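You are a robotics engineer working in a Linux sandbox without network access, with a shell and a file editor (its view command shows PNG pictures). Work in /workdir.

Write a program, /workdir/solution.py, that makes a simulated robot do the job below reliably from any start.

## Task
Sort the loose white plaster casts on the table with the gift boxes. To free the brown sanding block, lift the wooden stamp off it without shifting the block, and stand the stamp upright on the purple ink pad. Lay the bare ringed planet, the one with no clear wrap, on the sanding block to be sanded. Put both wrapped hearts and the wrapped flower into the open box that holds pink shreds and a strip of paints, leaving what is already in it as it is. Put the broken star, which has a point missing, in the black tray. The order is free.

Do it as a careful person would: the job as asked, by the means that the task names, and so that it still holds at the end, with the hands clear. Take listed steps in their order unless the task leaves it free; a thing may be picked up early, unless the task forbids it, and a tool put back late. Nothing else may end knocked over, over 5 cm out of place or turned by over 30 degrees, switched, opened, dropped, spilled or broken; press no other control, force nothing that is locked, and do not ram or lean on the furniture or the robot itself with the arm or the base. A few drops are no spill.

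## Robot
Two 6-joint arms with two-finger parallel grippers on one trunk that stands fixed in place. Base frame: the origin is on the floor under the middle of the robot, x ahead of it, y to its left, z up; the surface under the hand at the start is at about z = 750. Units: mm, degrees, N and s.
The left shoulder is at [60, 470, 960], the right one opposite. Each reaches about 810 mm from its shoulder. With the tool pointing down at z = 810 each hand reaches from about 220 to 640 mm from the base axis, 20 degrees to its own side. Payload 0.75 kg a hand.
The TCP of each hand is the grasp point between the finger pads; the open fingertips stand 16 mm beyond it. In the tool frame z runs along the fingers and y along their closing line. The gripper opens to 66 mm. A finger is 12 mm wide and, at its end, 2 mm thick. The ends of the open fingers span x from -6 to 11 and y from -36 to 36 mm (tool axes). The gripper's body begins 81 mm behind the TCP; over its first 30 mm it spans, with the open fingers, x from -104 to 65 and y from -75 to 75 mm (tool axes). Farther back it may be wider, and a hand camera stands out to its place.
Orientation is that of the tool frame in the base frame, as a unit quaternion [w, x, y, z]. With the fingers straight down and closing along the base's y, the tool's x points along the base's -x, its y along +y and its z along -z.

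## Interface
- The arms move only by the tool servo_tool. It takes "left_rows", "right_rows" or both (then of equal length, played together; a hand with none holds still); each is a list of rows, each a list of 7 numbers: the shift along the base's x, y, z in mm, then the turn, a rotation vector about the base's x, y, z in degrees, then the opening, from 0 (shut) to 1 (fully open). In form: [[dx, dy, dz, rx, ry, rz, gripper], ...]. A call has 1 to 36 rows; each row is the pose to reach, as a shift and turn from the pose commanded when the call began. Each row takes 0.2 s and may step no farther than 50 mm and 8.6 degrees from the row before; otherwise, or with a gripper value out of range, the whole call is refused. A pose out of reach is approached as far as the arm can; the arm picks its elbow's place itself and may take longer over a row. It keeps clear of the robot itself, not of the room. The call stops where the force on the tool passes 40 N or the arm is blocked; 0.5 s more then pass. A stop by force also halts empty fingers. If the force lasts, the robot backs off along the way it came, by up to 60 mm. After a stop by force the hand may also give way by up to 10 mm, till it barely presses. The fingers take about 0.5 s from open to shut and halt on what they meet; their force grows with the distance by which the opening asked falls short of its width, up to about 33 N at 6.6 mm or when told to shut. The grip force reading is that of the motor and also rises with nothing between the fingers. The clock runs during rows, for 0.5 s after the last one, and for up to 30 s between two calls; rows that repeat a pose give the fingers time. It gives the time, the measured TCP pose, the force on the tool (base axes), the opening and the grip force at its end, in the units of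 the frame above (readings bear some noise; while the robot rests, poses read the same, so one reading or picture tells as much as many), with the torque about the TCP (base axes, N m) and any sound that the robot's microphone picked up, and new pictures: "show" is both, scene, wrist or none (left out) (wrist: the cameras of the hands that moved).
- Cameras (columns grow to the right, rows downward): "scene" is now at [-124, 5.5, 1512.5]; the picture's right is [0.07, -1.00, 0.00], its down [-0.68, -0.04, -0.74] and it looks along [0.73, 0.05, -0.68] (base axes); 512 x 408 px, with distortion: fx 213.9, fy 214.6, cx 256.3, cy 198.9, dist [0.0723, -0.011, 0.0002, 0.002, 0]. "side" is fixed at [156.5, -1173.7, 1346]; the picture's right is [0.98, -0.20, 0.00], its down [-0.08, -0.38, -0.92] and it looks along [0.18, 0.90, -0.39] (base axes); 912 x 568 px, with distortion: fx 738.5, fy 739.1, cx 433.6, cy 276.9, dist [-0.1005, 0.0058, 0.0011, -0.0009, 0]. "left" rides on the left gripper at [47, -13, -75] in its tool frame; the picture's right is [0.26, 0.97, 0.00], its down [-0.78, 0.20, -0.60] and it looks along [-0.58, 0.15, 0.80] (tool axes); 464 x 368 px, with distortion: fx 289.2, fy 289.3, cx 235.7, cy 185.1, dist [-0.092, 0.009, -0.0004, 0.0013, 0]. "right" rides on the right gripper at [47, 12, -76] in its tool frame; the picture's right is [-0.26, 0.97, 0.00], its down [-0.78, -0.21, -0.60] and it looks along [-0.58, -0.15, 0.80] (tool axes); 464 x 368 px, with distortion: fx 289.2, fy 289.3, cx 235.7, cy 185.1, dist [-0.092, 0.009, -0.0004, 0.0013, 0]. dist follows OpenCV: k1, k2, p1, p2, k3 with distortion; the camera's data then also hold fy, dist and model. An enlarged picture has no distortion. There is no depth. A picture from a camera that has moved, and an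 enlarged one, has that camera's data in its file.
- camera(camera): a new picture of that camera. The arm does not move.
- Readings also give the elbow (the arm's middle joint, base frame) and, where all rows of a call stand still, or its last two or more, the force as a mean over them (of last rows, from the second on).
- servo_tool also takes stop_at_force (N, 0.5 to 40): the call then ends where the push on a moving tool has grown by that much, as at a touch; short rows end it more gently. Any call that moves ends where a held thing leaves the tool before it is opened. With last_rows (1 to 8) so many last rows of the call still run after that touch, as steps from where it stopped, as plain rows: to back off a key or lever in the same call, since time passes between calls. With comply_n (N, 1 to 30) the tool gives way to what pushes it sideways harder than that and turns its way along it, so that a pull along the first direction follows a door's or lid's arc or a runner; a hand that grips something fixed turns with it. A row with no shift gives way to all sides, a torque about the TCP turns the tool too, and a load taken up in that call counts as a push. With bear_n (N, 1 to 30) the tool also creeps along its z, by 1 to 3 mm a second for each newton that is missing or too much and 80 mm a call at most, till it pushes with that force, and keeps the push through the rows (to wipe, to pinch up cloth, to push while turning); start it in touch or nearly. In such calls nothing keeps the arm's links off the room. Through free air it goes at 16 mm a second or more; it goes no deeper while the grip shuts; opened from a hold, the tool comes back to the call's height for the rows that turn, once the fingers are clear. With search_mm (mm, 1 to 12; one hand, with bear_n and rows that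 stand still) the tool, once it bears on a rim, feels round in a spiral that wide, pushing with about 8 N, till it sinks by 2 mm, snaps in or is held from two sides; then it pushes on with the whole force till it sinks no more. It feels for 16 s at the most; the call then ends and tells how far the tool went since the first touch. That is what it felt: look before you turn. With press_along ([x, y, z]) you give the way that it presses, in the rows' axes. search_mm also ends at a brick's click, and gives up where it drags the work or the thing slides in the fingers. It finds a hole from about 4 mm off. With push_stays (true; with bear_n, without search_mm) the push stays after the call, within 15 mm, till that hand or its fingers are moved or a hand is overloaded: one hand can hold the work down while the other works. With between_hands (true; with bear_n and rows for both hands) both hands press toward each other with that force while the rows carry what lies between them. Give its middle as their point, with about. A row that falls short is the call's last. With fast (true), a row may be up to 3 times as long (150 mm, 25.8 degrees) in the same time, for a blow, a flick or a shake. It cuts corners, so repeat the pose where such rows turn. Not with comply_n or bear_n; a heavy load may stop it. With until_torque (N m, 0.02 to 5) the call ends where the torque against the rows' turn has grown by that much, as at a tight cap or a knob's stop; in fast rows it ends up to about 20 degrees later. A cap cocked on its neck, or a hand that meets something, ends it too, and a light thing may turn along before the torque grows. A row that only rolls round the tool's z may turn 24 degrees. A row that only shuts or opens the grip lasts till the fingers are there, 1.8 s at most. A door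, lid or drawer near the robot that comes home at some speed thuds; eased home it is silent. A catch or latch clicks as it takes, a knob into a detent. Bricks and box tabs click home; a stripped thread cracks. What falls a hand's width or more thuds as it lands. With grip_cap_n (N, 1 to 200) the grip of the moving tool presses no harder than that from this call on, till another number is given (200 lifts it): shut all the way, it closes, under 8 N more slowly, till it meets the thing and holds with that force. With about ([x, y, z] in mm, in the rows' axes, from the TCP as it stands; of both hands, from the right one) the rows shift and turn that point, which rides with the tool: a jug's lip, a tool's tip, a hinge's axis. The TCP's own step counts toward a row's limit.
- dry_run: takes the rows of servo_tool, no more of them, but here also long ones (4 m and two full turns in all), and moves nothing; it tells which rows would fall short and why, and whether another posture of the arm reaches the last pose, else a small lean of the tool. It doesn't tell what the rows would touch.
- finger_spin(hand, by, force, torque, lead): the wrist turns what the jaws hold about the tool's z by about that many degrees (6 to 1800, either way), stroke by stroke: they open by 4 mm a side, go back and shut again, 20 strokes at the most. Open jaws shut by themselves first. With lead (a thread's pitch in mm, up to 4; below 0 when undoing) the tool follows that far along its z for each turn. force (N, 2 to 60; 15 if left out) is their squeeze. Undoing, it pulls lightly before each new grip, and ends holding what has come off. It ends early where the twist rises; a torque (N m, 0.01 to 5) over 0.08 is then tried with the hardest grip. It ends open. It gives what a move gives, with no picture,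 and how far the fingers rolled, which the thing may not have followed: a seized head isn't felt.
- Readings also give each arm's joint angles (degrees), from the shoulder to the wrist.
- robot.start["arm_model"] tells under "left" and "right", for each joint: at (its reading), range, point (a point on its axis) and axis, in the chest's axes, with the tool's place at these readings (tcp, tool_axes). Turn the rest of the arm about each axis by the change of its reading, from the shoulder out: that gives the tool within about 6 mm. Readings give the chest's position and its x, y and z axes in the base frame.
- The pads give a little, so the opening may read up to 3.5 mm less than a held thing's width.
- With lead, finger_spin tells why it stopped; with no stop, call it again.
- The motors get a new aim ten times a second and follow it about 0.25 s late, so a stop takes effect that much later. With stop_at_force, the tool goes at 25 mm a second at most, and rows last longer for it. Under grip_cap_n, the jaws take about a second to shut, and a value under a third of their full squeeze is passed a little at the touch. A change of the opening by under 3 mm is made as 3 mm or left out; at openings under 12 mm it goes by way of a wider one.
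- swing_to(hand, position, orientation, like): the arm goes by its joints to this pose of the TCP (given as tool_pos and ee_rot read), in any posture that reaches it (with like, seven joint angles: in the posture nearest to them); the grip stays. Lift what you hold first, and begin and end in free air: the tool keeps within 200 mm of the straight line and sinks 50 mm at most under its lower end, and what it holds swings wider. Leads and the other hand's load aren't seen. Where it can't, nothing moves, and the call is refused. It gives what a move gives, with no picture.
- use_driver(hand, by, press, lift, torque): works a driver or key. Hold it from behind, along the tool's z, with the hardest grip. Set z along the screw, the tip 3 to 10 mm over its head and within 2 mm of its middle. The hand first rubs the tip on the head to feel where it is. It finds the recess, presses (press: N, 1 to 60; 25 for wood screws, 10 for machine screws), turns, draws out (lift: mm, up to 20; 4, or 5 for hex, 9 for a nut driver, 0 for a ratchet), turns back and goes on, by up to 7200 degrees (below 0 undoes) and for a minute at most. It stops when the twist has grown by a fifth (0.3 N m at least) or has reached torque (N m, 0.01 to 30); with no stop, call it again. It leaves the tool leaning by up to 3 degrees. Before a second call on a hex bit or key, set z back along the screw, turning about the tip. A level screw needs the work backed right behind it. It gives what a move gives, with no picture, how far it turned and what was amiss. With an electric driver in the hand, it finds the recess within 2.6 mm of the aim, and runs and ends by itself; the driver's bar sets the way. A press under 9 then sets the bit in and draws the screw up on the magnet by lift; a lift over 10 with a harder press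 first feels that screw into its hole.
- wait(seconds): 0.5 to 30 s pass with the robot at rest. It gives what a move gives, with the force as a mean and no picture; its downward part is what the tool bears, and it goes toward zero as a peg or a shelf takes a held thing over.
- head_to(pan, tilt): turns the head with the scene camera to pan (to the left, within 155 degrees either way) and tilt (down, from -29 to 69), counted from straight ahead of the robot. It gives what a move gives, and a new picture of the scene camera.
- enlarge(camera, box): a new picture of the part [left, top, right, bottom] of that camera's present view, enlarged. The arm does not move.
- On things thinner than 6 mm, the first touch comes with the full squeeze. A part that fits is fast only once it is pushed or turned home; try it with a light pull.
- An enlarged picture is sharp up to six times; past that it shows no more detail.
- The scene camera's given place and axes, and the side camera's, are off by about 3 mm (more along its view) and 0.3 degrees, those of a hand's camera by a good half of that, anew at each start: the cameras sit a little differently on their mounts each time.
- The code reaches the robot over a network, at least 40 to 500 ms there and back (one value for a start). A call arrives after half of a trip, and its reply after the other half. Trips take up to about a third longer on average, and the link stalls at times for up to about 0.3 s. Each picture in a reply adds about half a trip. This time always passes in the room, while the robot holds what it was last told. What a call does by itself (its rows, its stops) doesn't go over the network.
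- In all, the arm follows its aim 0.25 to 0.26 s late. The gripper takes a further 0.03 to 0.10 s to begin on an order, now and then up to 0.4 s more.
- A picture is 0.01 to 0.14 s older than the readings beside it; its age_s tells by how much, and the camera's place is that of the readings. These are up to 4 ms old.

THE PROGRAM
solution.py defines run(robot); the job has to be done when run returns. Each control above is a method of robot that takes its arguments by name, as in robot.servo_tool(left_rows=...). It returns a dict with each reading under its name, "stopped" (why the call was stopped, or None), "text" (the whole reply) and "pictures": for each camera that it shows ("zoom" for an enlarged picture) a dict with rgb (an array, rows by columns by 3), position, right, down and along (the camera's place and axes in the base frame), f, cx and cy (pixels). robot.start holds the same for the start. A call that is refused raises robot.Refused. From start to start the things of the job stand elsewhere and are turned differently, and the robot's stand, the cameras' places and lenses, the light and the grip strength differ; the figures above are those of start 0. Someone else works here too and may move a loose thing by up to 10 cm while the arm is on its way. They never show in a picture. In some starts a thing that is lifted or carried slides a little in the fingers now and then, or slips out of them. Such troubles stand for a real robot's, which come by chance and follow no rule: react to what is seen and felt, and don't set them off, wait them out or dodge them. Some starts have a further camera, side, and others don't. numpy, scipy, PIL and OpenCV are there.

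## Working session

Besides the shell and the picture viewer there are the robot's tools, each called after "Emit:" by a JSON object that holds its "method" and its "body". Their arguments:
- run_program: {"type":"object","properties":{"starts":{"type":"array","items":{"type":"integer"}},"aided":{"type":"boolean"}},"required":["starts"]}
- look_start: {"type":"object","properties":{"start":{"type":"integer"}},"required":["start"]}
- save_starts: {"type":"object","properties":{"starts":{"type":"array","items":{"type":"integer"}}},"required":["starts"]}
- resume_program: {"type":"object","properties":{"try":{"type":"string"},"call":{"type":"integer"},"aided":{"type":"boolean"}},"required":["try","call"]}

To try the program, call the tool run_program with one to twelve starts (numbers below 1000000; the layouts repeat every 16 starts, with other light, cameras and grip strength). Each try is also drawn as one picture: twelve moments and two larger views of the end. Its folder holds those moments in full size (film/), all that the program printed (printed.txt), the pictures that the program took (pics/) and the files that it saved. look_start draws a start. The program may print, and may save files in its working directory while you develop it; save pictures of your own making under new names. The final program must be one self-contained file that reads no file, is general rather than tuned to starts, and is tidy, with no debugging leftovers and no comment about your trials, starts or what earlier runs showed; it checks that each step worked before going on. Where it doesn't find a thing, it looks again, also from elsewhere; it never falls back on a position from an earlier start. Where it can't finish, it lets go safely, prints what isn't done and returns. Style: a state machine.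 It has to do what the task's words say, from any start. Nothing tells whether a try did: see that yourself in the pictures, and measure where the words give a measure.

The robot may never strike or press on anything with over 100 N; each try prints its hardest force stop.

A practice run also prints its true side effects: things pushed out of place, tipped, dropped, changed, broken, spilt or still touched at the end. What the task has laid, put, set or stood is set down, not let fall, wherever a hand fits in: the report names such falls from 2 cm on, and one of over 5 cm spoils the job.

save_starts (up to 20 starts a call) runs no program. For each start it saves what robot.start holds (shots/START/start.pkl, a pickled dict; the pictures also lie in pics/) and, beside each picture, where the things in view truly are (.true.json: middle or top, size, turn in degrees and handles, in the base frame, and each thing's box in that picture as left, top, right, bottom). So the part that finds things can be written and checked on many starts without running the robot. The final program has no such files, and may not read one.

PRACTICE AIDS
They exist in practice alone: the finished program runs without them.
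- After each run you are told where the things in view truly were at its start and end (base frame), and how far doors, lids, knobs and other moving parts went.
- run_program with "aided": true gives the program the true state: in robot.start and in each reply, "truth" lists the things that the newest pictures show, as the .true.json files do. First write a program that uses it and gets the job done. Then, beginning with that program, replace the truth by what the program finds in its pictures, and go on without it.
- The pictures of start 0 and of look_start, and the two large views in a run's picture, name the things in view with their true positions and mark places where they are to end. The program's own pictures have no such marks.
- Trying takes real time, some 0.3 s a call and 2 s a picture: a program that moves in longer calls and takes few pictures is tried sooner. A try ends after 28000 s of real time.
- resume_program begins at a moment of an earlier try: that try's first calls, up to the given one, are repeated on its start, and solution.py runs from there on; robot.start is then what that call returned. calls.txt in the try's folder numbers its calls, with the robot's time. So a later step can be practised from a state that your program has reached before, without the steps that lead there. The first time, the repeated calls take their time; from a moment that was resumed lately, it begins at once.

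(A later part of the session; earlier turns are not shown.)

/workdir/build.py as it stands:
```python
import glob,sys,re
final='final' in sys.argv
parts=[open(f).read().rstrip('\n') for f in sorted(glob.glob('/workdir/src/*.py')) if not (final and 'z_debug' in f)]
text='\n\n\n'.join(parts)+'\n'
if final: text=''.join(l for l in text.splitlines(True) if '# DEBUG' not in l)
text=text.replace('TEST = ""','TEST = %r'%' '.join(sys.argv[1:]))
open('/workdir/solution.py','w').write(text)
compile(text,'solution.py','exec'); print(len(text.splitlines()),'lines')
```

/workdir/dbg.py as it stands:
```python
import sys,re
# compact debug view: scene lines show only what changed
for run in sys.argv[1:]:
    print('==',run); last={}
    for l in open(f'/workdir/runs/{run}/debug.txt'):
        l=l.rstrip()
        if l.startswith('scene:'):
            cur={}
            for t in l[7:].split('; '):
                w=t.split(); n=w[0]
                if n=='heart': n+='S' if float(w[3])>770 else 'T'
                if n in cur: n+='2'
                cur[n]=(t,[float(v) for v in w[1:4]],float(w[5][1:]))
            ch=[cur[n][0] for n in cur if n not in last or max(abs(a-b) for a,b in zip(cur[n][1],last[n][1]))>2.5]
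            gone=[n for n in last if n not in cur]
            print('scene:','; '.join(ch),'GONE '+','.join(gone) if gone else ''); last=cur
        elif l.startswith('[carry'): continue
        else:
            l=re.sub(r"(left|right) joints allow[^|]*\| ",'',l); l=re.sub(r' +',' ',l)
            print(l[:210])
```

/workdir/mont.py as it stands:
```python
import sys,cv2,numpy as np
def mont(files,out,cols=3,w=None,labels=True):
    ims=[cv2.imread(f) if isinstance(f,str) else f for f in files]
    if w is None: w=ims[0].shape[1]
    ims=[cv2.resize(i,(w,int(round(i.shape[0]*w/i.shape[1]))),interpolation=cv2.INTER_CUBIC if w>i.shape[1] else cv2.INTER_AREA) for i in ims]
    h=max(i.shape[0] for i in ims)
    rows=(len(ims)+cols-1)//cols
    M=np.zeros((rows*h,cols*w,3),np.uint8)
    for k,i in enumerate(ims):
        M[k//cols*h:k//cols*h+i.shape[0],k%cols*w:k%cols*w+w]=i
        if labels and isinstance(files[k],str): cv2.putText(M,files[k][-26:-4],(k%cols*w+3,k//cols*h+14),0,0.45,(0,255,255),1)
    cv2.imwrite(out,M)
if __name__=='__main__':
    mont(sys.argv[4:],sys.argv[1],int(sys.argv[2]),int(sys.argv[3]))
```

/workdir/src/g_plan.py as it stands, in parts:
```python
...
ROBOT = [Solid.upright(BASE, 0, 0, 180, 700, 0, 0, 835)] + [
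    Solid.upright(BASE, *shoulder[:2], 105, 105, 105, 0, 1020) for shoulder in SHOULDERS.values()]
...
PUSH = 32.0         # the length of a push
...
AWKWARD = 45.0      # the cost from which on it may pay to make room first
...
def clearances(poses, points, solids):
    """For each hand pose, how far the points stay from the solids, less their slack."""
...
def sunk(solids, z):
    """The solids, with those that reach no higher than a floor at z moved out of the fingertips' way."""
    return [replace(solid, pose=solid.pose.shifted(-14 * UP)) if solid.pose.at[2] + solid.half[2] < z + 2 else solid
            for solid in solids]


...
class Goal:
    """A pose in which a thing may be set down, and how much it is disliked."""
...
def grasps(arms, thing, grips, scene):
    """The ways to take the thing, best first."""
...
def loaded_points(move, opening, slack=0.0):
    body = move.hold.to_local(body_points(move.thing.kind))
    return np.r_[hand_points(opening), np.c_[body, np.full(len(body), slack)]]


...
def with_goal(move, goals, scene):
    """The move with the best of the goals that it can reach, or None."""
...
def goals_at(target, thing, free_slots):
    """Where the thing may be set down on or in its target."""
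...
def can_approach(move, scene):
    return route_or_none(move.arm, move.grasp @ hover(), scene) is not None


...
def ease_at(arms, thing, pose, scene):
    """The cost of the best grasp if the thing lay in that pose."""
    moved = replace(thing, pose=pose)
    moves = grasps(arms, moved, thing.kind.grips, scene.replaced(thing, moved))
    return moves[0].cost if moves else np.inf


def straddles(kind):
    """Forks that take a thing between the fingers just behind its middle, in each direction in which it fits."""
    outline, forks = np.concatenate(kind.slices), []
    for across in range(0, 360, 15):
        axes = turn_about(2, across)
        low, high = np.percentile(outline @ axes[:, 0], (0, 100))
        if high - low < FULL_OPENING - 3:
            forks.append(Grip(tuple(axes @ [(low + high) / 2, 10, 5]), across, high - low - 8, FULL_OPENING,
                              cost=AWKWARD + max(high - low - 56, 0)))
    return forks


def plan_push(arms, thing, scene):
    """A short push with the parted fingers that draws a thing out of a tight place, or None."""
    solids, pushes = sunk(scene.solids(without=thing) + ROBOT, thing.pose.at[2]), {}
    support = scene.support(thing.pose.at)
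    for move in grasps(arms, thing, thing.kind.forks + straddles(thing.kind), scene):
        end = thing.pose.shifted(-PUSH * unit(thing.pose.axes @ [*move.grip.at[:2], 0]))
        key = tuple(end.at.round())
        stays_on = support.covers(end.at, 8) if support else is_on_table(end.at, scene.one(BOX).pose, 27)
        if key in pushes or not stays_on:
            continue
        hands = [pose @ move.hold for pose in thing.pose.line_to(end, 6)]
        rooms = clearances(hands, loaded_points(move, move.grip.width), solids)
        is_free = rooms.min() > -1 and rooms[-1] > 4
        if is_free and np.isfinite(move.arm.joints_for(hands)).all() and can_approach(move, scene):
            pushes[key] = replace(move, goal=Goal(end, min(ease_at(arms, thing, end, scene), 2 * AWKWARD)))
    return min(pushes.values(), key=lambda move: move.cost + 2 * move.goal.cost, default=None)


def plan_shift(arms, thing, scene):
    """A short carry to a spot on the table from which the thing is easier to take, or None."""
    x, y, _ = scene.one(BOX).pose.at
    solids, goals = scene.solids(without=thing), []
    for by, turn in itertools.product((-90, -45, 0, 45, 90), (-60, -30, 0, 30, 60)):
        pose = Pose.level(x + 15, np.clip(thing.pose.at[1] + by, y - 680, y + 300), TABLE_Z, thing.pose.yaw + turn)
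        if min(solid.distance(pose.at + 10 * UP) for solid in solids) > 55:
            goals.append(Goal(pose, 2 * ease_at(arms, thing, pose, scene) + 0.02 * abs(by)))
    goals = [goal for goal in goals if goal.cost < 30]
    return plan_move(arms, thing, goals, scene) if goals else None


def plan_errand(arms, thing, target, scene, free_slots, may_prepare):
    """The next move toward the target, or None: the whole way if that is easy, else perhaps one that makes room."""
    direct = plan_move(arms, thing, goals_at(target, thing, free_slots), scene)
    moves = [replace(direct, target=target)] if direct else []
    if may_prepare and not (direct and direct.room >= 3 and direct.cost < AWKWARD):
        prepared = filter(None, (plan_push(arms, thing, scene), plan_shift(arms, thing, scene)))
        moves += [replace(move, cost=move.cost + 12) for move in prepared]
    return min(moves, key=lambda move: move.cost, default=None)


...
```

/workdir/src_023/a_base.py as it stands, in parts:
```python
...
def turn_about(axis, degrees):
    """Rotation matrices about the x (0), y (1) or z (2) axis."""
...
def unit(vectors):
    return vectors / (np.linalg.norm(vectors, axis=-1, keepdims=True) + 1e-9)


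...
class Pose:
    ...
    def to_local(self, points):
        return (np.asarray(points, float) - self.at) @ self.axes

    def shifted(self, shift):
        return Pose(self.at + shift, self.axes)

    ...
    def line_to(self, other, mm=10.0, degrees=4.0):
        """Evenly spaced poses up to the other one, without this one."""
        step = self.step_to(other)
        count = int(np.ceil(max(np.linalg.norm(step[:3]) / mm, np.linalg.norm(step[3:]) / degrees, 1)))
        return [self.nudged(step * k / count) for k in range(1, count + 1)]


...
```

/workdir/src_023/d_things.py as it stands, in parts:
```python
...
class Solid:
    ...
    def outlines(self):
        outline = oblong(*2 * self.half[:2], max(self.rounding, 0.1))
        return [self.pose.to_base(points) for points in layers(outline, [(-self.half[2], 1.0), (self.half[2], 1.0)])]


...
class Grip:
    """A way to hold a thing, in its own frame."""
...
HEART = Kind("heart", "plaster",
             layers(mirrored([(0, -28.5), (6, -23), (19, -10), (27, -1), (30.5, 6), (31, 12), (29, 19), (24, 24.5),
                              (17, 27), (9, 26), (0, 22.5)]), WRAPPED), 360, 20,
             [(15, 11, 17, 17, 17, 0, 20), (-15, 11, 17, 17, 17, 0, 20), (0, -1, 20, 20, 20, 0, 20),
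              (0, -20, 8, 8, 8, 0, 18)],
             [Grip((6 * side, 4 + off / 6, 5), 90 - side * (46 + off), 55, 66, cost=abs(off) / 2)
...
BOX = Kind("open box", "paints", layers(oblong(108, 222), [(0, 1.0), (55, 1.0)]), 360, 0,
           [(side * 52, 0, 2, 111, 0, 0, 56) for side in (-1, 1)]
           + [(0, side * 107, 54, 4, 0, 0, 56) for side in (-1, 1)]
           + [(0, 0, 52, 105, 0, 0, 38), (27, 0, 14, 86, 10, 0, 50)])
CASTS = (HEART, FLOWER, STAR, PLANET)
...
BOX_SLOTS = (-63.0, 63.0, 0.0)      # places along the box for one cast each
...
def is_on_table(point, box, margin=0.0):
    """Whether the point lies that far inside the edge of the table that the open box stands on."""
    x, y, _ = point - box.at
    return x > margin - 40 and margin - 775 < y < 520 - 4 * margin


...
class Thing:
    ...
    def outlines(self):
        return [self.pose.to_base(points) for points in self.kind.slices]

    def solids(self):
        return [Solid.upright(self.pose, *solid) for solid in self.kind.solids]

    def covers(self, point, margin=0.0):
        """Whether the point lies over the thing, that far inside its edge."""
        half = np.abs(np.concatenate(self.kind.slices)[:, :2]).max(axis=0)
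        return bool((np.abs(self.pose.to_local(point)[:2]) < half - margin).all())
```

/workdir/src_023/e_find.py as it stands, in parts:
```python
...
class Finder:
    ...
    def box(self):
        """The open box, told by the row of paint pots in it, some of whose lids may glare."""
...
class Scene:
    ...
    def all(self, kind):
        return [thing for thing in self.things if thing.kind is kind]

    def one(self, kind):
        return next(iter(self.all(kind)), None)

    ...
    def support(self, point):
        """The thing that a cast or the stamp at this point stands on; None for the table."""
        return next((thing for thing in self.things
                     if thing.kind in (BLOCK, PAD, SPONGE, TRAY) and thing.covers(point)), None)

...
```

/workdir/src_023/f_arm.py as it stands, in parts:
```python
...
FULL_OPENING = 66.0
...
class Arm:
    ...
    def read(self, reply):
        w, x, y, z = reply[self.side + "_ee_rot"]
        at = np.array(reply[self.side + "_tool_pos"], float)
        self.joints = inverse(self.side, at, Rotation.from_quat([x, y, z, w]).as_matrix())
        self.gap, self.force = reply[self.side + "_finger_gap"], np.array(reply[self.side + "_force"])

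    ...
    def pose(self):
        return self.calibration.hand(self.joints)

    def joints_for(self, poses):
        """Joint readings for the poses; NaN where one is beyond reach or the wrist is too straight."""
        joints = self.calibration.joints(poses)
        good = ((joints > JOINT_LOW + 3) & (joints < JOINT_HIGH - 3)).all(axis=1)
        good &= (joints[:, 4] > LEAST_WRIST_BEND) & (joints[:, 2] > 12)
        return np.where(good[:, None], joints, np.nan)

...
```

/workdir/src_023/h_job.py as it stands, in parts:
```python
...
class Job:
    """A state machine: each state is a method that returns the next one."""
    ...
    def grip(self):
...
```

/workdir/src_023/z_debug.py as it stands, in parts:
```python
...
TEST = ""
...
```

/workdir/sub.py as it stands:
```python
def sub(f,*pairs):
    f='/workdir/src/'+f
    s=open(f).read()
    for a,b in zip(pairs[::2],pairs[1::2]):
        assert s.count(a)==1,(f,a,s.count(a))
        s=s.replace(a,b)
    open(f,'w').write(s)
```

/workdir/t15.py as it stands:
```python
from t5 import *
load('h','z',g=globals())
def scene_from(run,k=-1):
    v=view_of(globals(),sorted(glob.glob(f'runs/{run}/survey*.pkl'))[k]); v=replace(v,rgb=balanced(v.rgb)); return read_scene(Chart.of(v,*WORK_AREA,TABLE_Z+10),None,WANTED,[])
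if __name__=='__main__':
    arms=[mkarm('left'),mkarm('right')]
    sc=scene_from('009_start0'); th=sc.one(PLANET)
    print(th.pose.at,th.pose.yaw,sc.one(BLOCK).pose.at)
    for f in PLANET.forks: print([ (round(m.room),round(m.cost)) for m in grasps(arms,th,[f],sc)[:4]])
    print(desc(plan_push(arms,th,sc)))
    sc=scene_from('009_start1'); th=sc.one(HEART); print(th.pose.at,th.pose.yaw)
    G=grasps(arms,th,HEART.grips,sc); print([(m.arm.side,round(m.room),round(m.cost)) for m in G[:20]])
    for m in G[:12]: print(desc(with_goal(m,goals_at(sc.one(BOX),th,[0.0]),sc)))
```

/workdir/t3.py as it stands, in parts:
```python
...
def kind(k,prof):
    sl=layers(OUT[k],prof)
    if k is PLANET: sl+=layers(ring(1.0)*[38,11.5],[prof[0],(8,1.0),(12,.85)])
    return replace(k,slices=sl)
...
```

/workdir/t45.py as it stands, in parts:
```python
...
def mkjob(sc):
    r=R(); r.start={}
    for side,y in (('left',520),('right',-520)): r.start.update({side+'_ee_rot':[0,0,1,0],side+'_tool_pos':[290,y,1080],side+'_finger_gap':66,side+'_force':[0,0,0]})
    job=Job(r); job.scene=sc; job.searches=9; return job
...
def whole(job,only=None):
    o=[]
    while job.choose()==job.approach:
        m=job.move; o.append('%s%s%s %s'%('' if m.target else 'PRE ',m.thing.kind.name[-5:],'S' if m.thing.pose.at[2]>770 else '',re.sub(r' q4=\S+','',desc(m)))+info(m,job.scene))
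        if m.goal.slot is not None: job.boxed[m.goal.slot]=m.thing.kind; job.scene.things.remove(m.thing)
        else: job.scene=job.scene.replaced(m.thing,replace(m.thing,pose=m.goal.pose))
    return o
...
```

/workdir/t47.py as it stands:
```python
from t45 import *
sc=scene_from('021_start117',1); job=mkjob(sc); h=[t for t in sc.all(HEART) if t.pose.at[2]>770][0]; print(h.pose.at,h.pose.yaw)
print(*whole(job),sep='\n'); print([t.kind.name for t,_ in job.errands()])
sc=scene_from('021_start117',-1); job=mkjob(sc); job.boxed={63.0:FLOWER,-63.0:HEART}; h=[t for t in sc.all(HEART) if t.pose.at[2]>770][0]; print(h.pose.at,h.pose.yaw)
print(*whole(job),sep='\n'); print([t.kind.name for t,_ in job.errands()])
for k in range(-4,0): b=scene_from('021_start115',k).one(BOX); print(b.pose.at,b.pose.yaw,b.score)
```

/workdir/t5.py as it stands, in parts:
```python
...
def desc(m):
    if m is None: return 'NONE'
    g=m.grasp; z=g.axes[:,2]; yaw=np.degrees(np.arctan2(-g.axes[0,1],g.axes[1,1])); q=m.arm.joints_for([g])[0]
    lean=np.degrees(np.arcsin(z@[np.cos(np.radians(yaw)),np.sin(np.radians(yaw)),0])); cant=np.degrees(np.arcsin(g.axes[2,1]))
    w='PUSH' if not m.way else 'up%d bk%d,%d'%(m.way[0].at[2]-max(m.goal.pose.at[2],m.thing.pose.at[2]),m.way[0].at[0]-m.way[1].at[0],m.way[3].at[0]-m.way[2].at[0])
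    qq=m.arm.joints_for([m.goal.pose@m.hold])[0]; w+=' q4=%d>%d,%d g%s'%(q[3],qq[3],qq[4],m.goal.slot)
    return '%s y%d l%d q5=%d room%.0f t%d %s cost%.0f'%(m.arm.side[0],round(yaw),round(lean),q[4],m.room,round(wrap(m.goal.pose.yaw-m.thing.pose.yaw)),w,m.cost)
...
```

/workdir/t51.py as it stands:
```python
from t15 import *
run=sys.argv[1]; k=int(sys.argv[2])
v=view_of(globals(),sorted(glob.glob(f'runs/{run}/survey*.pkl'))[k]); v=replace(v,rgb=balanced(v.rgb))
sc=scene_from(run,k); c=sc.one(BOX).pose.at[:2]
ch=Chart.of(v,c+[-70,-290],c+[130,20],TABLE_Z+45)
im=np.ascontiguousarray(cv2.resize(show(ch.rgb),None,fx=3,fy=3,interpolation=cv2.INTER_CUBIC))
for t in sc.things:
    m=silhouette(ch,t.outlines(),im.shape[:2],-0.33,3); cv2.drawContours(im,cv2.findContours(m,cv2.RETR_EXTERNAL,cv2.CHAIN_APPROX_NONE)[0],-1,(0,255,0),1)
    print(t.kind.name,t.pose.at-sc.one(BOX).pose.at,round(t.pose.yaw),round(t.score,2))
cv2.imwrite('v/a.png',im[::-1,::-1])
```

View /workdir/v/a.png

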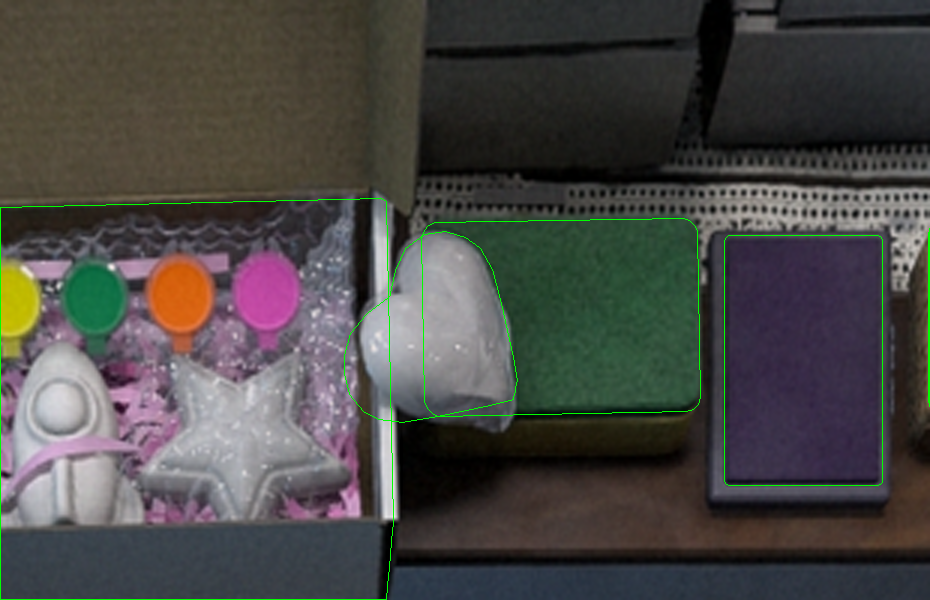

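```bash
cd /workdir; python3 - <<'EOF'
from t15 import *
for k in CASTS:
    o=np.concatenate(k.slices); print(k.name,[int(np.ptp(o@turn_about(2,a)[:,0])) for a in range(0,180,15)])
from sub import sub
sub('g_plan.py',
'''        if high - low < FULL_OPENING - 3:
''','''        if high - low < FULL_OPENING - 1:
''',
'''def plan_push(arms, thing, scene):
    """A short push with the parted fingers that draws a thing out of a tight place, or None."""
''','''def pokes(thing, box):
    """For a cast that leans on an end wall of the box: places of the shut fingers behind it, just above that wall."""
    if not box.covers(thing.pose.at, -23):
        return []
    inward = box.pose.yaw - thing.pose.yaw + (0 if box.pose.to_local(thing.pose.at)[1] < 0 else 180)
    outline, z = np.concatenate(thing.kind.slices), box.pose.at[2] + box.kind.height + 11 - thing.pose.at[2]
    frames = {by: turn_about(2, inward + by) for by in (-20, 0, 20)}
    return [Grip(tuple(axes @ [0, (outline @ axes[:, 1]).max() + 7, z]), inward + by + turn, 0, 0, cost=abs(by) / 4)
            for by, axes in frames.items() for turn in (-30, 0, 30)]


def plan_push(arms, thing, scene):
    """A short push with the fingers that draws a thing out of a tight place, or None."""
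''',
'''    support = scene.support(thing.pose.at)
    for move in grasps(arms, thing, thing.kind.forks + straddles(thing.kind), scene):
''','''    support, box = scene.support(thing.pose.at), scene.one(BOX)
    for move in grasps(arms, thing, pokes(thing, box) or thing.kind.forks + straddles(thing.kind), scene):
''',
'''is_on_table(end.at, scene.one(BOX).pose, 27)''','''is_on_table(end.at, box.pose, 27)''',
'''        rooms = clearances(hands, loaded_points(move, move.grip.width), solids)
        is_free = rooms.min() > -1 and rooms[-1] > 4
''','''        rooms = clearances(hands, loaded_points(move, move.grip.width), solids)
        is_free = rooms[np.argmax(rooms > -1):].min() > -1 and rooms[-1] > 4    # at first the thing may touch
''')
EOF
cat src/g_plan.py | grep -n "def release_opening" -A6; python3 t47.py
```

```text
heart [62, 60, 58, 54, 57, 58, 55, 58, 57, 54, 58, 60]
flower [58, 56, 53, 56, 58, 56, 53, 56, 58, 56, 53, 56]
broken star [73, 70, 72, 71, 65, 55, 45, 56, 66, 71, 72, 71]
planet [76, 73, 66, 56, 45, 45, 45, 45, 45, 56, 66, 73]
356:def release_opening(move, scene):
357-    """The widest opening for which there is room at the goal."""
358-    solids = sunk(scene.solids(without=move.thing), move.goal.pose.at[2])
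359-    return max(np.linspace(move.grip.width + RELEASE, move.grip.opening, 4),
360-               key=lambda gap: (min(clearances([move.goal.pose @ move.hold], hand_points(gap), solids)[0], 5), gap))
[305.  -51.2 782. ] -33.0
PRE heartS r y141 l-32 q5=83 room9 t0 PUSH gNone cost23
heartS r y20 l36 q5=28 room-1 t40 up42 bk46,0 g63.0 cost73 tip0 hand6 low6 xout-16 xin-16 q5min30
stampS r y-41 l8 q5=46 room11 t80 up16 bk0,0 gNone cost5 tip0 hand14 low16 xout28 xin28 q5min45
 star r y33 l-8 q5=31 room44 t-10 up32 bk0,0 gNone cost5 tip0 hand12 low12 xout-1 xin-1 q5min40
PRE lanet r y-87 l-20 q5=28 room4 t0 PUSH gNone cost22
lanet r y-17 l-4 q5=31 room11 t-110 up16 bk0,0 gNone cost6 tip0 hand12 low16 xout33 xin33 q5min33
lower l y76 l12 q5=30 room18 t-80 up32 bk18,0 g-63.0 cost25 tip9 hand12 low10 xout-14 xin-14 q5min41
PRE heart l y-49 l32 q5=16 room19 t0 up16 bk0,0 gNone cost38 tip0 hand16 low16 xout15 xin15 q5min13
heart l y-137 l-4 q5=28 room17 t-70 up32 bk29,0 g0.0 cost28 tip9 hand10 low9 xout-15 xin-15 q5min31
[]
[307.9 -44.5 782. ] -166.0
PRE heartS r y44 l24 q5=31 room1 t0 PUSH gNone cost35
heartS r y-127 l-20 q5=23 room8 t-50 up32 bk0,0 g0.0 cost22 tip9 hand12 low9 xout4 xin-10 q5min29
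[]
[378.5  27.6 750. ] 1.5000000000000002 0.8189743757247925
[379.4  27.6 750. ] 1.5000000000000002 0.7706114649772644
[378.9  28.2 750. ] 1.75 0.7604544758796692
[379.1  27.4 750. ] 2.0 0.7622723579406738
```

```bash
cd /workdir; python3 - <<'EOF'
from sub import sub
sub('g_plan.py',
'''        if high - low < FULL_OPENING - 1:
''','''        if high - low < FULL_OPENING - 3:
''',
'''    if not box.covers(thing.pose.at, -23):
        return []
''','''    if not any(box.covers(point, 6) for point in thing.outlines()[0]):
        return []
''',
'''pokes(thing, box) or thing.kind.forks + straddles(thing.kind)''','''thing.kind.forks + straddles(thing.kind) + pokes(thing, box)''')
EOF
python3 t47.py | head -14; python3 build.py
```

```text
[305.  -51.2 782. ] -33.0
PRE heartS r y141 l-32 q5=83 room9 t0 PUSH gNone cost23
heartS r y20 l36 q5=28 room-1 t40 up42 bk46,0 g63.0 cost73 tip0 hand6 low6 xout-16 xin-16 q5min30
stampS r y-41 l8 q5=46 room11 t80 up16 bk0,0 gNone cost5 tip0 hand14 low16 xout28 xin28 q5min45
 star r y33 l-8 q5=31 room44 t-10 up32 bk0,0 gNone cost5 tip0 hand12 low12 xout-1 xin-1 q5min40
PRE lanet r y-87 l-20 q5=28 room4 t0 PUSH gNone cost22
lanet r y-17 l-4 q5=31 room11 t-110 up16 bk0,0 gNone cost6 tip0 hand12 low16 xout33 xin33 q5min33
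lower l y76 l12 q5=30 room18 t-80 up32 bk18,0 g-63.0 cost25 tip9 hand12 low10 xout-14 xin-14 q5min41
PRE heart l y-49 l32 q5=16 room19 t0 up16 bk0,0 gNone cost38 tip0 hand16 low16 xout15 xin15 q5min13
heart l y-137 l-4 q5=28 room17 t-70 up32 bk29,0 g0.0 cost28 tip9 hand10 low9 xout-15 xin-15 q5min31
[]
[307.9 -44.5 782. ] -166.0
PRE heartS r y44 l24 q5=31 room1 t0 PUSH gNone cost35
heartS r y-127 l-20 q5=23 room8 t-50 up32 bk0,0 g0.0 cost22 tip9 hand12 low9 xout4 xin-10 q5min29
1843 lines
```

Emit:
{"method": "resume_program", "body": {"try": "021_start117", "call": 47}}

```text
start 117: the program ran to its end; ended at 610 s after 244 calls; force stops 0; side effects: none; picture: runs/024_start117/film.png
truly, at the start (base frame, mm): stamp middle [314.0, -270.0, 820.0], turned -90.0 degrees; ink pad middle [310.0, -176.0, 757.0], turned 0.0 degrees; wrapped plaster heart middle [312.0, 248.0, 760.0], turned -1.0 degrees; sample box top [282.0, 79.0, 753.0], turned -88.0 degrees; wrapped plaster flower middle [286.0, 375.0, 760.0], turned 16.0 degrees; wrapped plaster heart middle [313.0, -90.0, 793.0], turned -90.0 degrees; plaster planet middle [315.0, -350.0, 761.0], turned 0.0 degrees; sanding block middle [315.0, -270.0, 766.0], turned -90.0 degrees; broken plaster star middle [281.0, -476.0, 759.0], turned 32.0 degrees; black tray top [430.0, -420.0, 754.0], turned -89.0 degrees; sample box tuck flap middle [376.0, 82.0, 928.0], turned to 59.0 degrees (shut 0.0, open 90.0); gift box lid middle [496.0, -234.0, 909.0], turned to -0.0 degrees (shut 0.0, open 150.0); gift box middle [497.0, -218.0, 892.0], turned -2.0 degrees; sample box lid middle [356.0, 81.0, 855.0], turned to 115.0 degrees (shut 0.0, open 150.0); gift box lid middle [503.0, 44.0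, 965.0], turned to -0.0 degrees (shut 0.0, open 150.0); gift box middle [503.0, 28.0, 948.0], turned -180.0 degrees
truly, at the end (base frame, mm): stamp middle [311.0, -173.0, 803.0], turned -4.0 degrees; ink pad middle [310.0, -176.0, 757.0], turned 0.0 degrees; wrapped plaster heart middle [272.0, 9.0, 801.0], turned -68.0 degrees; sample box top [283.0, 78.0, 753.0], turned -88.0 degrees; wrapped plaster flower middle [266.0, 144.0, 799.0], turned -47.0 degrees; wrapped plaster heart middle [288.0, -67.0, 800.0], turned -20.0 degrees; plaster planet middle [310.0, -267.0, 790.0], turned -75.0 degrees; sanding block middle [314.0, -271.0, 766.0], turned -90.0 degrees; broken plaster star middle [429.0, -428.0, 764.0], turned 21.0 degrees; black tray top [430.0, -420.0, 754.0], turned -89.0 degrees; gift box lid middle [473.0, 485.0, 965.0], turned to -0.0 degrees (shut 0.0, open 150.0); gift box middle [473.0, 501.0, 948.0], turned 0.0 degrees; gift box lid middle [492.0, 402.0, 965.0], turned to -0.0 degrees (shut 0.0, open 150.0); gift box lid middle [492.0, 498.0, 909.0], turned to -0.0 degrees (shut 0.0, open 150.0); gift box middle [492.0, 386.0, 948.0], turned 180.0 degrees; gift box middle [492.0, 514.0, 892.0], turned 1.0 degrees
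truly, parts that move: sample box tuck flap turns from 0 (shut) to 90 (open) degrees: 59 at the start, 59 to 59 on the way, 59 at the end; gift box lid turns from 0 (shut) to 150 (open) degrees: -0 at the start, -0 to -0 on the way, -0 at the end; sample box lid turns from 0 (shut) to 150 (open) degrees: 115 at the start, 115 to 115 on the way, 115 at the end; gift box lid turns from 0 (shut) to 150 (open) degrees: -0 at the start, -0 to -0 on the way, -0 at the end; gift box lid turns from 0 (shut) to 150 (open) degrees: -0 at the start, -0 to -0 on the way, -0 at the end; gift box lid turns from 0 (shut) to 150 (open) degrees: -0 at the start, -0 to -0 on the way, -0 at the end; gift box lid turns from 0 (shut) to 150 (open) degrees: -0 at the start, -0 to -0 on the way, -0 at the end; blue paint pot lid turns from 0 (shut) to 160 (open) degrees: -0 at the start, -0 to -0 on the way, -0 at the end
Trouble in 'aim': the heart isn't where it was
Not done: the heart isn't at the open box.
```

```bash
cd /workdir; python3 dbg.py 024_start117 | grep -v " cal " | grep -v "^ feel" | head -24;  python3 dbg.py 024_start117 | grep -E "MOVE|scene"; ls runs/024_start117/*.jpg | head; python3 t51.py 024_start117 -1; cp v/a.png v/b.png;  python3 t51.py 024_start117 1 > /dev/null; python3 mont.py v/m.png 2 800 v/a.png v/b.png $(ls runs/024_start117/*look.jpg | head -2)
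```

```text
== 024_start117
scene: box 286 78 750 y2 s0.90; block 318 -271 750 y90 s0.89; pad 314 -177 750 y0 s0.89; sponge 318 -91 750 y-89 s0.65; tray 435 -423 750 y90 s0.66; stamp 319 -270 781 y-84 s0.54; star 285 -474 750 y33 s0.89; flower 291 375 750 y14 s0.75; planet 321 -353 750 y-2 s0.73; heart 316 251 750 y-3 s0.66; heart 305 -51 782 y-33 s0.63 
[choose call 36 t 176]
MOVE PRE heart: right y42 l36 q5=20 room-1 turn0 PUSH slot None cost46 to [295. -81.6 782. ]
 look heart shift [12.5 5. ] turn 7 score 0.55 pics 5 call 39
TROUBLE the heart isn't where it was call 39
[recover call 39 t 186]
scene:  
[choose call 46 t 195]
MOVE PRE heart: right y142 l-32 q5=84 room9 turn0 PUSH slot None cost23 to [316.9 -80.9 782. ]
 look heart shift [-4.5 -4. ] turn 1 score 0.54 pics 5 call 49
 fork miss [-0.2 -1. 0.6 -0.2 -0.1 0.1] gap 0.0 f 5
 pushed miss [ 0.7 0.9 2.4 0.1 -0.2 -0.1] gap 0.0 f -5
scene: sponge 318 -96 750 y-84 s0.65; heart 298 -63 782 y-24 s0.57 
[choose call 62 t 231]
MOVE stamp: right y-39 l8 q5=47 room12 turn80 up16 bk0 tip0 slot None cost5 to [ 314.2 -177.4 764.5]
 look stamp shift [-1.5 -1.5] turn -7 score 0.61 pics 6 call 65
 down miss [-0.4 -0.4 -0.7 0.3 -0.1 -0. ] gap 60.2 f 6
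 shut miss [-0.2 -0.9 -1.6 0. -0.1 -0.2] gap 24.3 f 3
 carried miss [-0.1 -0.2 -1.4 -0.3 -0.1 0. ] gap 25.0 f -1
 look ink pad shift [0. 0.] turn 2 score 0.96 pics 6 call 70
 set miss [ 1.4 0.6 1. 0.5 -0.5 -0.1] gap 25.0 f 11
 eased miss [ 1.5 0.7 1. 0.4 -0.6 -0.1] gap 25.0 f 8
scene: stamp 313 -172 764 y-7 s0.72 
scene: box 286 78 750 y2 s0.90; block 318 -271 750 y90 s0.89; pad 314 -177 750 y0 s0.89; sponge 318 -91 750 y-89 s0.65; tray 435 -423 750 y90 s0.66; stamp 319 -270 781 y-84 s0.54; star 285 -474 750 y33 s0.89; flower 291 375 750 y14 s0.75; planet 321 -353 750 y-2 s0.73; heart 316 251 750 y-3 s0.66; heart 305 -51 782 y-33 s0.63 
MOVE PRE heart: right y42 l36 q5=20 room-1 turn0 PUSH slot None cost46 to [295. -81.6 782. ]
scene:  
MOVE PRE heart: right y142 l-32 q5=84 room9 turn0 PUSH slot None cost23 to [316.9 -80.9 782. ]
scene: sponge 318 -96 750 y-84 s0.65; heart 298 -63 782 y-24 s0.57 
MOVE stamp: right y-39 l8 q5=47 room12 turn80 up16 bk0 tip0 slot None cost5 to [ 314.2 -177.4 764.5]
scene: stamp 313 -172 764 y-7 s0.72 
MOVE broken star: right y33 l-8 q5=33 room44 turn-10 up32 bk0 tip0 slot None cost5 to [ 435.4 -422.8 754. ]
scene: star 434 -426 754 y22 s0.75 
MOVE PRE planet: right y-87 l-20 q5=30 room4 turn0 PUSH slot None cost23 to [ 318.9 -385. 750. ]
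scene: planet 318 -381 750 y5 s0.85 
MOVE planet: right y171 l32 q5=66 room8 turn-80 up16 bk0 tip0 slot None cost9 to [ 317.7 -272.5 781. ]
scene: planet 315 -268 781 y-75 s0.88 
MOVE flower: left y-104 l-24 q5=40 room19 turn-60 up24 bk0 tip0 slot 63.0 cost18 to [269.5 137.9 790. ]
scene:  GONE flower
MOVE PRE heart: left y-49 l36 q5=24 room15 turn-30 up16 bk0 tip0 slot None cost37 to [301.3 296. 750. ]
scene: heart 302 296 750 y-36 s0.68 
MOVE heart: left y-170 l-4 q5=25 room19 turn-30 up24 bk40 tip0 slot -63.0 cost35 to [273.3 15. 790. ]
scene: box 287 75 750 y3 s0.84 GONE heartT
runs/024_start117/d01_scene.jpg
runs/024_start117/d02_look.jpg
runs/024_start117/d04_scene.jpg
runs/024_start117/d05_look.jpg
runs/024_start117/d07_scene.jpg
runs/024_start117/d08_look.jpg
runs/024_start117/d09_look.jpg
runs/024_start117/d11_scene.jpg
runs/024_start117/d12_look.jpg
runs/024_start117/d13_look.jpg
open box [0. 0. 0.] 3 0.84
sanding block [  30.3 -347.8    0. ] 90 0.97
ink pad [  27.4 -252.7    0. ] 0 0.73
sponge [  30.2 -171.3    0. ] -84 0.66
black tray [ 148.5 -497.6    0. ] 90 0.66
stamp [  25.5 -247.    14.5] -7 0.72
planet [  27.8 -343.5   31. ] -75 0.88
broken star [ 147.  -501.4    4. ] 22 0.73
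heart [  10.9 -137.9   32. ] -24 0.61
```

View /workdir/v/m.png

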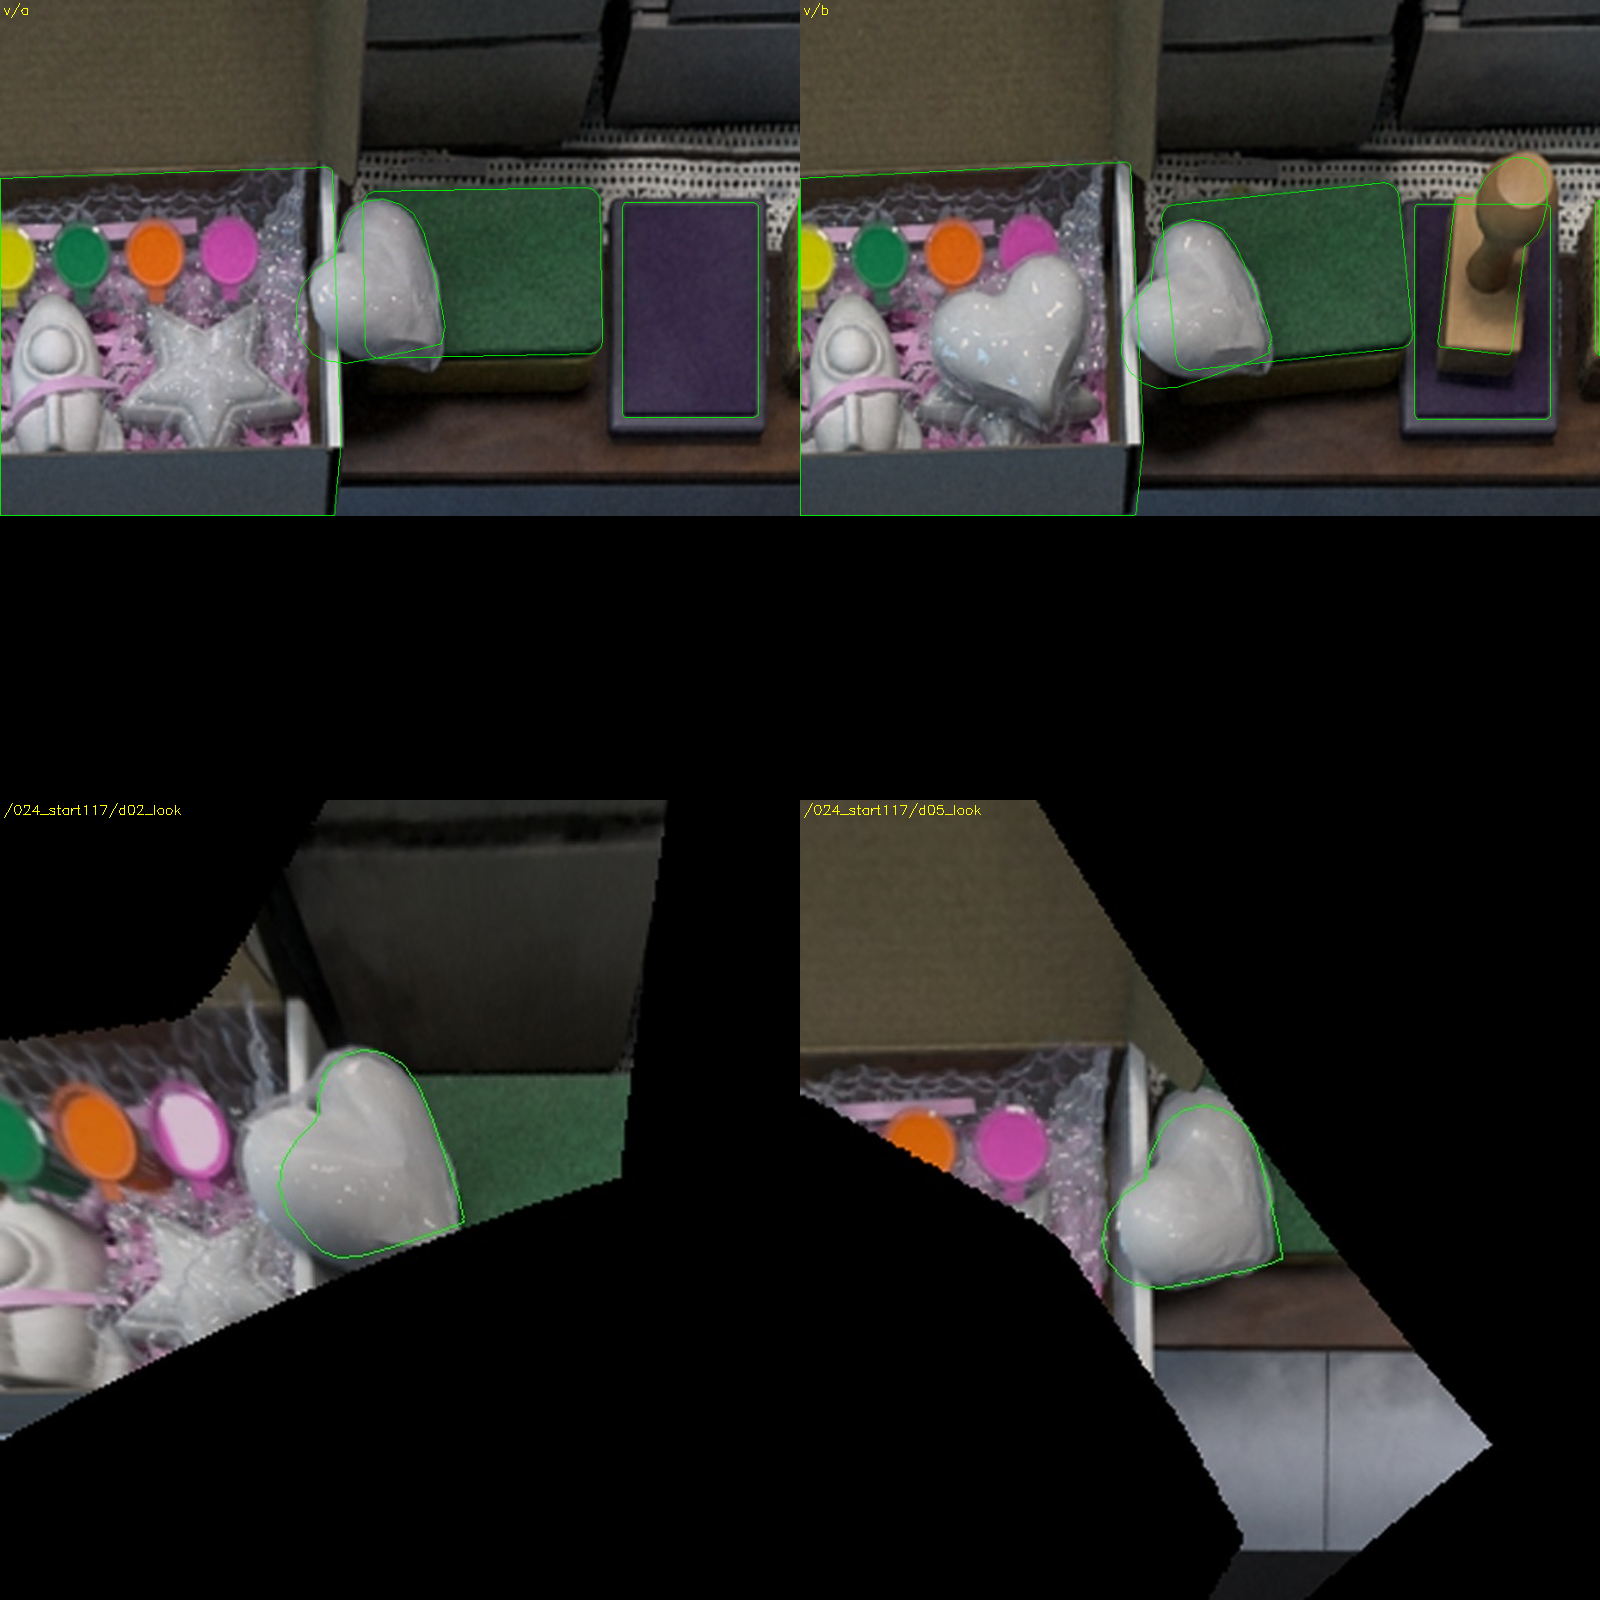

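```bash
cd /workdir; grep -E "^\[choose" runs/024_start117/debug.txt | tr '\n' ' '; cat > t52.py <<'EOF'
from t45 import *
sc=scene_from('024_start117',2); job=mkjob(sc); h=[t for t in sc.all(HEART) if t.pose.at[2]>770][0]; print(h.pose.at,h.pose.yaw)
arms=job.arms
t0=time.time(); G=grasps(arms,h,HEART.grips,sc); print('grasps',len(G),[(m.arm.side[0],m.grip.across,round(m.room),round(m.cost)) for m in G[:12]],time.time()-t0)
goals=goals_at(sc.one(BOX),h,list(BOX_SLOTS))
for m in G[:6]:
    t0=time.time(); w=with_goal(m,goals,sc); t1=time.time(); print(desc(w),can_approach(m,sc),'%.1f %.1f'%(t1-t0,time.time()-t1))
for f in (plan_push,plan_shift):
    t0=time.time(); print(f.__name__,desc(f(arms,h,sc)),time.time()-t0)
G=grasps(arms,h,straddles(HEART),sc); print([(m.arm.side[0],round(m.grip.across+h.pose.yaw)%360,round(m.room),round(m.cost)) for m in G[:20]])
EOF
python3 t52.py; uptime
```

```text
[choose call 36 t 176] [choose call 46 t 195] [choose call 62 t 231] [choose call 85 t 275] [choose call 112 t 321] [choose call 128 t 356] [choose call 155 t 412] [choose call 185 t 478] [choose call 212 t 540] [choose call 244 t 608] [298.3 -62.6 782. ] -21.0
grasps 0 [] 0.24008679389953613
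plan_push NONE 0.9585423469543457
plan_shift NONE 0.013464927673339844
[('r', 174, 10, 52), ('r', 174, 10, 53), ('r', 174, 8, 56), ('r', 174, 10, 57), ('r', 354, 5, 57), ('l', 174, 4, 57), ('r', 159, 6, 58), ('r', 174, 10, 60), ('r', 159, 3, 60), ('r', 354, 5, 61), ('r', 159, 9, 62), ('r', 354, 5, 62), ('r', 159, 2, 62), ('r', 189, 1, 64), ('r', 354, 5, 65), ('r', 144, 2, 66), ('r', 174, 1, 66), ('r', 159, 10, 66), ('r', 144, 4, 67), ('r', 159, 1, 68)]
 15:23:06 up 17:40,  0 users,  load average: 0.22, 0.12, 0.18
```

```bash
cd /workdir; python3 - <<'EOF'
from sub import sub
sub('g_plan.py','support.covers(end.at, 8)','support.covers(end.at, 4)')
open('src/z_debug.py','a').write('''

if "sponge" in TEST:
    plain_errands = Job.errands
    Job.errands = lambda job: [(t, g) for t, g in plain_errands(job) if t.kind is HEART and t.pose.at[1] < g.pose.at[1]]
''')
EOF
cat >> t52.py <<'EOF'
print(*whole(job)[:4],sep='\n')
EOF
python3 t52.py; python3 build.py sponge
```

```text
[298.3 -62.6 782. ] -21.0
grasps 0 [] 0.24554944038391113
plan_push NONE 0.9747879505157471
plan_shift NONE 0.014495849609375
[('r', 174, 10, 52), ('r', 174, 10, 53), ('r', 174, 8, 56), ('r', 174, 10, 57), ('r', 354, 5, 57), ('l', 174, 4, 57), ('r', 159, 6, 58), ('r', 174, 10, 60), ('r', 159, 3, 60), ('r', 354, 5, 61), ('r', 159, 9, 62), ('r', 354, 5, 62), ('r', 159, 2, 62), ('r', 189, 1, 64), ('r', 354, 5, 65), ('r', 144, 2, 66), ('r', 174, 1, 66), ('r', 159, 10, 66), ('r', 144, 4, 67), ('r', 159, 1, 68)]
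stampS r y57 l4 q5=42 room11 t-80 up16 bk0,0 gNone cost5 tip0 hand18 low16 xout28 xin28 q5min46
 star r y-147 l8 q5=31 room34 t0 up32 bk0,0 gNone cost5 tip0 hand12 low12 xout-1 xin-1 q5min40
PRE lanet r y-87 l-20 q5=28 room6 t0 PUSH gNone cost22
lanet r y-17 l-4 q5=31 room11 t-110 up16 bk0,0 gNone cost6 tip0 hand11 low16 xout32 xin32 q5min33
1848 lines
```

```bash
cd /workdir; cat > t53.py <<'EOF'
from t45 import *
sc=scene_from('024_start117',2); job=mkjob(sc); thing=[t for t in sc.all(HEART) if t.pose.at[2]>770][0]
arms=job.arms; solids=sunk(sc.solids(without=thing) + ROBOT, thing.pose.at[2]); support=sc.support(thing.pose.at); print(support.pose.at,support.pose.yaw)
for move in grasps(arms,thing,straddles(HEART),sc):
    end = thing.pose.shifted(-PUSH * unit(thing.pose.axes @ [*move.grip.at[:2], 0]))
    if end.at[1]>thing.pose.at[1]: continue
    hands = [pose @ move.hold for pose in thing.pose.line_to(end, 6)]
    print(move.arm.side,round(move.grip.across+thing.pose.yaw)%360,np.array(move.grip.at),round(move.room),end.at,support.pose.to_local(end.at),clearances(hands, loaded_points(move, move.grip.width), solids))
EOF
python3 t53.py
```

```text
[317.6 -96.  750. ] -83.99999999999999
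right 354 [-0.1 10.3  5. ] 5 [287.1 -92.6 782. ] [ -6.6 -29.9  32. ] [ 1.7  6.7 10.  10.  10.  10. ]
right 354 [-0.1 10.3  5. ] 5 [287.1 -92.6 782. ] [ -6.6 -29.9  32. ] [ 1.7  6.7 10.  10.  10.  10. ]
right 354 [-0.1 10.3  5. ] 5 [287.1 -92.6 782. ] [ -6.6 -29.9  32. ] [ 1.7  6.7 10.  10.  10.  10. ]
right 354 [-0.1 10.3  5. ] 5 [287.1 -92.6 782. ] [ -6.6 -29.9  32. ] [1.7 6.7 7.  4.6 2.1 0.9]
right 354 [-0.1 10.3  5. ] 1 [287.1 -92.6 782. ] [ -6.6 -29.9  32. ] [ 1.7  4.2  6.   7.8  9.6 10. ]
```

```bash
cd /workdir; python3 - <<'EOF'
s=open('src/g_plan.py').read()
a=s.index('def plan_push'); b=s.index('def plan_shift')
s=s[:a]+'''def plan_push(arms, thing, scene, veers=(0,)):
    """A short push with the fingers that draws a thing out of a tight place, or None."""
    solids, pushes = sunk(scene.solids(without=thing) + ROBOT, thing.pose.at[2]), {}
    support, box = scene.support(thing.pose.at), scene.one(BOX)
    moves = grasps(arms, thing, thing.kind.forks + straddles(thing.kind) + pokes(thing, box), scene)
    for move, veer in itertools.product(moves, veers):
        end = thing.pose.shifted(-PUSH * unit(turn_about(2, thing.pose.yaw + veer) @ [*move.grip.at[:2], 0]))
        key = tuple(end.at.round())
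        stays_on = support.covers(end.at, 8) if support else is_on_table(end.at, box.pose, 27)
        if key in pushes or not stays_on:
            continue
        hands = [pose @ move.hold for pose in thing.pose.line_to(end, 6)]
        rooms = clearances(hands, loaded_points(move, move.grip.width), solids)
        is_free = rooms[np.argmax(rooms > -1):].min() > -1 and rooms[-1] > 4    # at first the thing may touch
        if is_free and np.isfinite(move.arm.joints_for(hands)).all() and can_approach(move, scene):
            pushes[key] = replace(move, goal=Goal(end, min(ease_at(arms, thing, end, scene), 2 * AWKWARD)))
    return min(pushes.values(), key=lambda move: move.cost + 2 * move.goal.cost, default=None)


'''+s[b:]
s=s.replace('''        prepared = filter(None, (plan_push(arms, thing, scene), plan_shift(arms, thing, scene)))
        moves += [replace(move, cost=move.cost + 12) for move in prepared]
''','''        push = plan_push(arms, thing, scene) or plan_push(arms, thing, scene, veers=(-25, 25))
        moves += [replace(move, cost=move.cost + 12) for move in (push, plan_shift(arms, thing, scene)) if move]
''')
open('src/g_plan.py','w').write(s)
EOF
python3 t52.py | tail -4; python3 build.py sponge
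```

```text
PRE heartS r y84 l20 q5=30 room5 t0 PUSH gNone cost69
heartS r y-155 l-16 q5=33 room9 t-50 up32 bk27,0 g-63.0 cost25 tip0 hand12 low11 xout-13 xin-13 q5min39
stampS r y57 l4 q5=42 room11 t-80 up16 bk0,0 gNone cost5 tip0 hand18 low16 xout28 xin28 q5min46
 star r y-147 l8 q5=31 room34 t0 up32 bk0,0 gNone cost5 tip0 hand12 low12 xout-1 xin-1 q5min40
1849 lines
```

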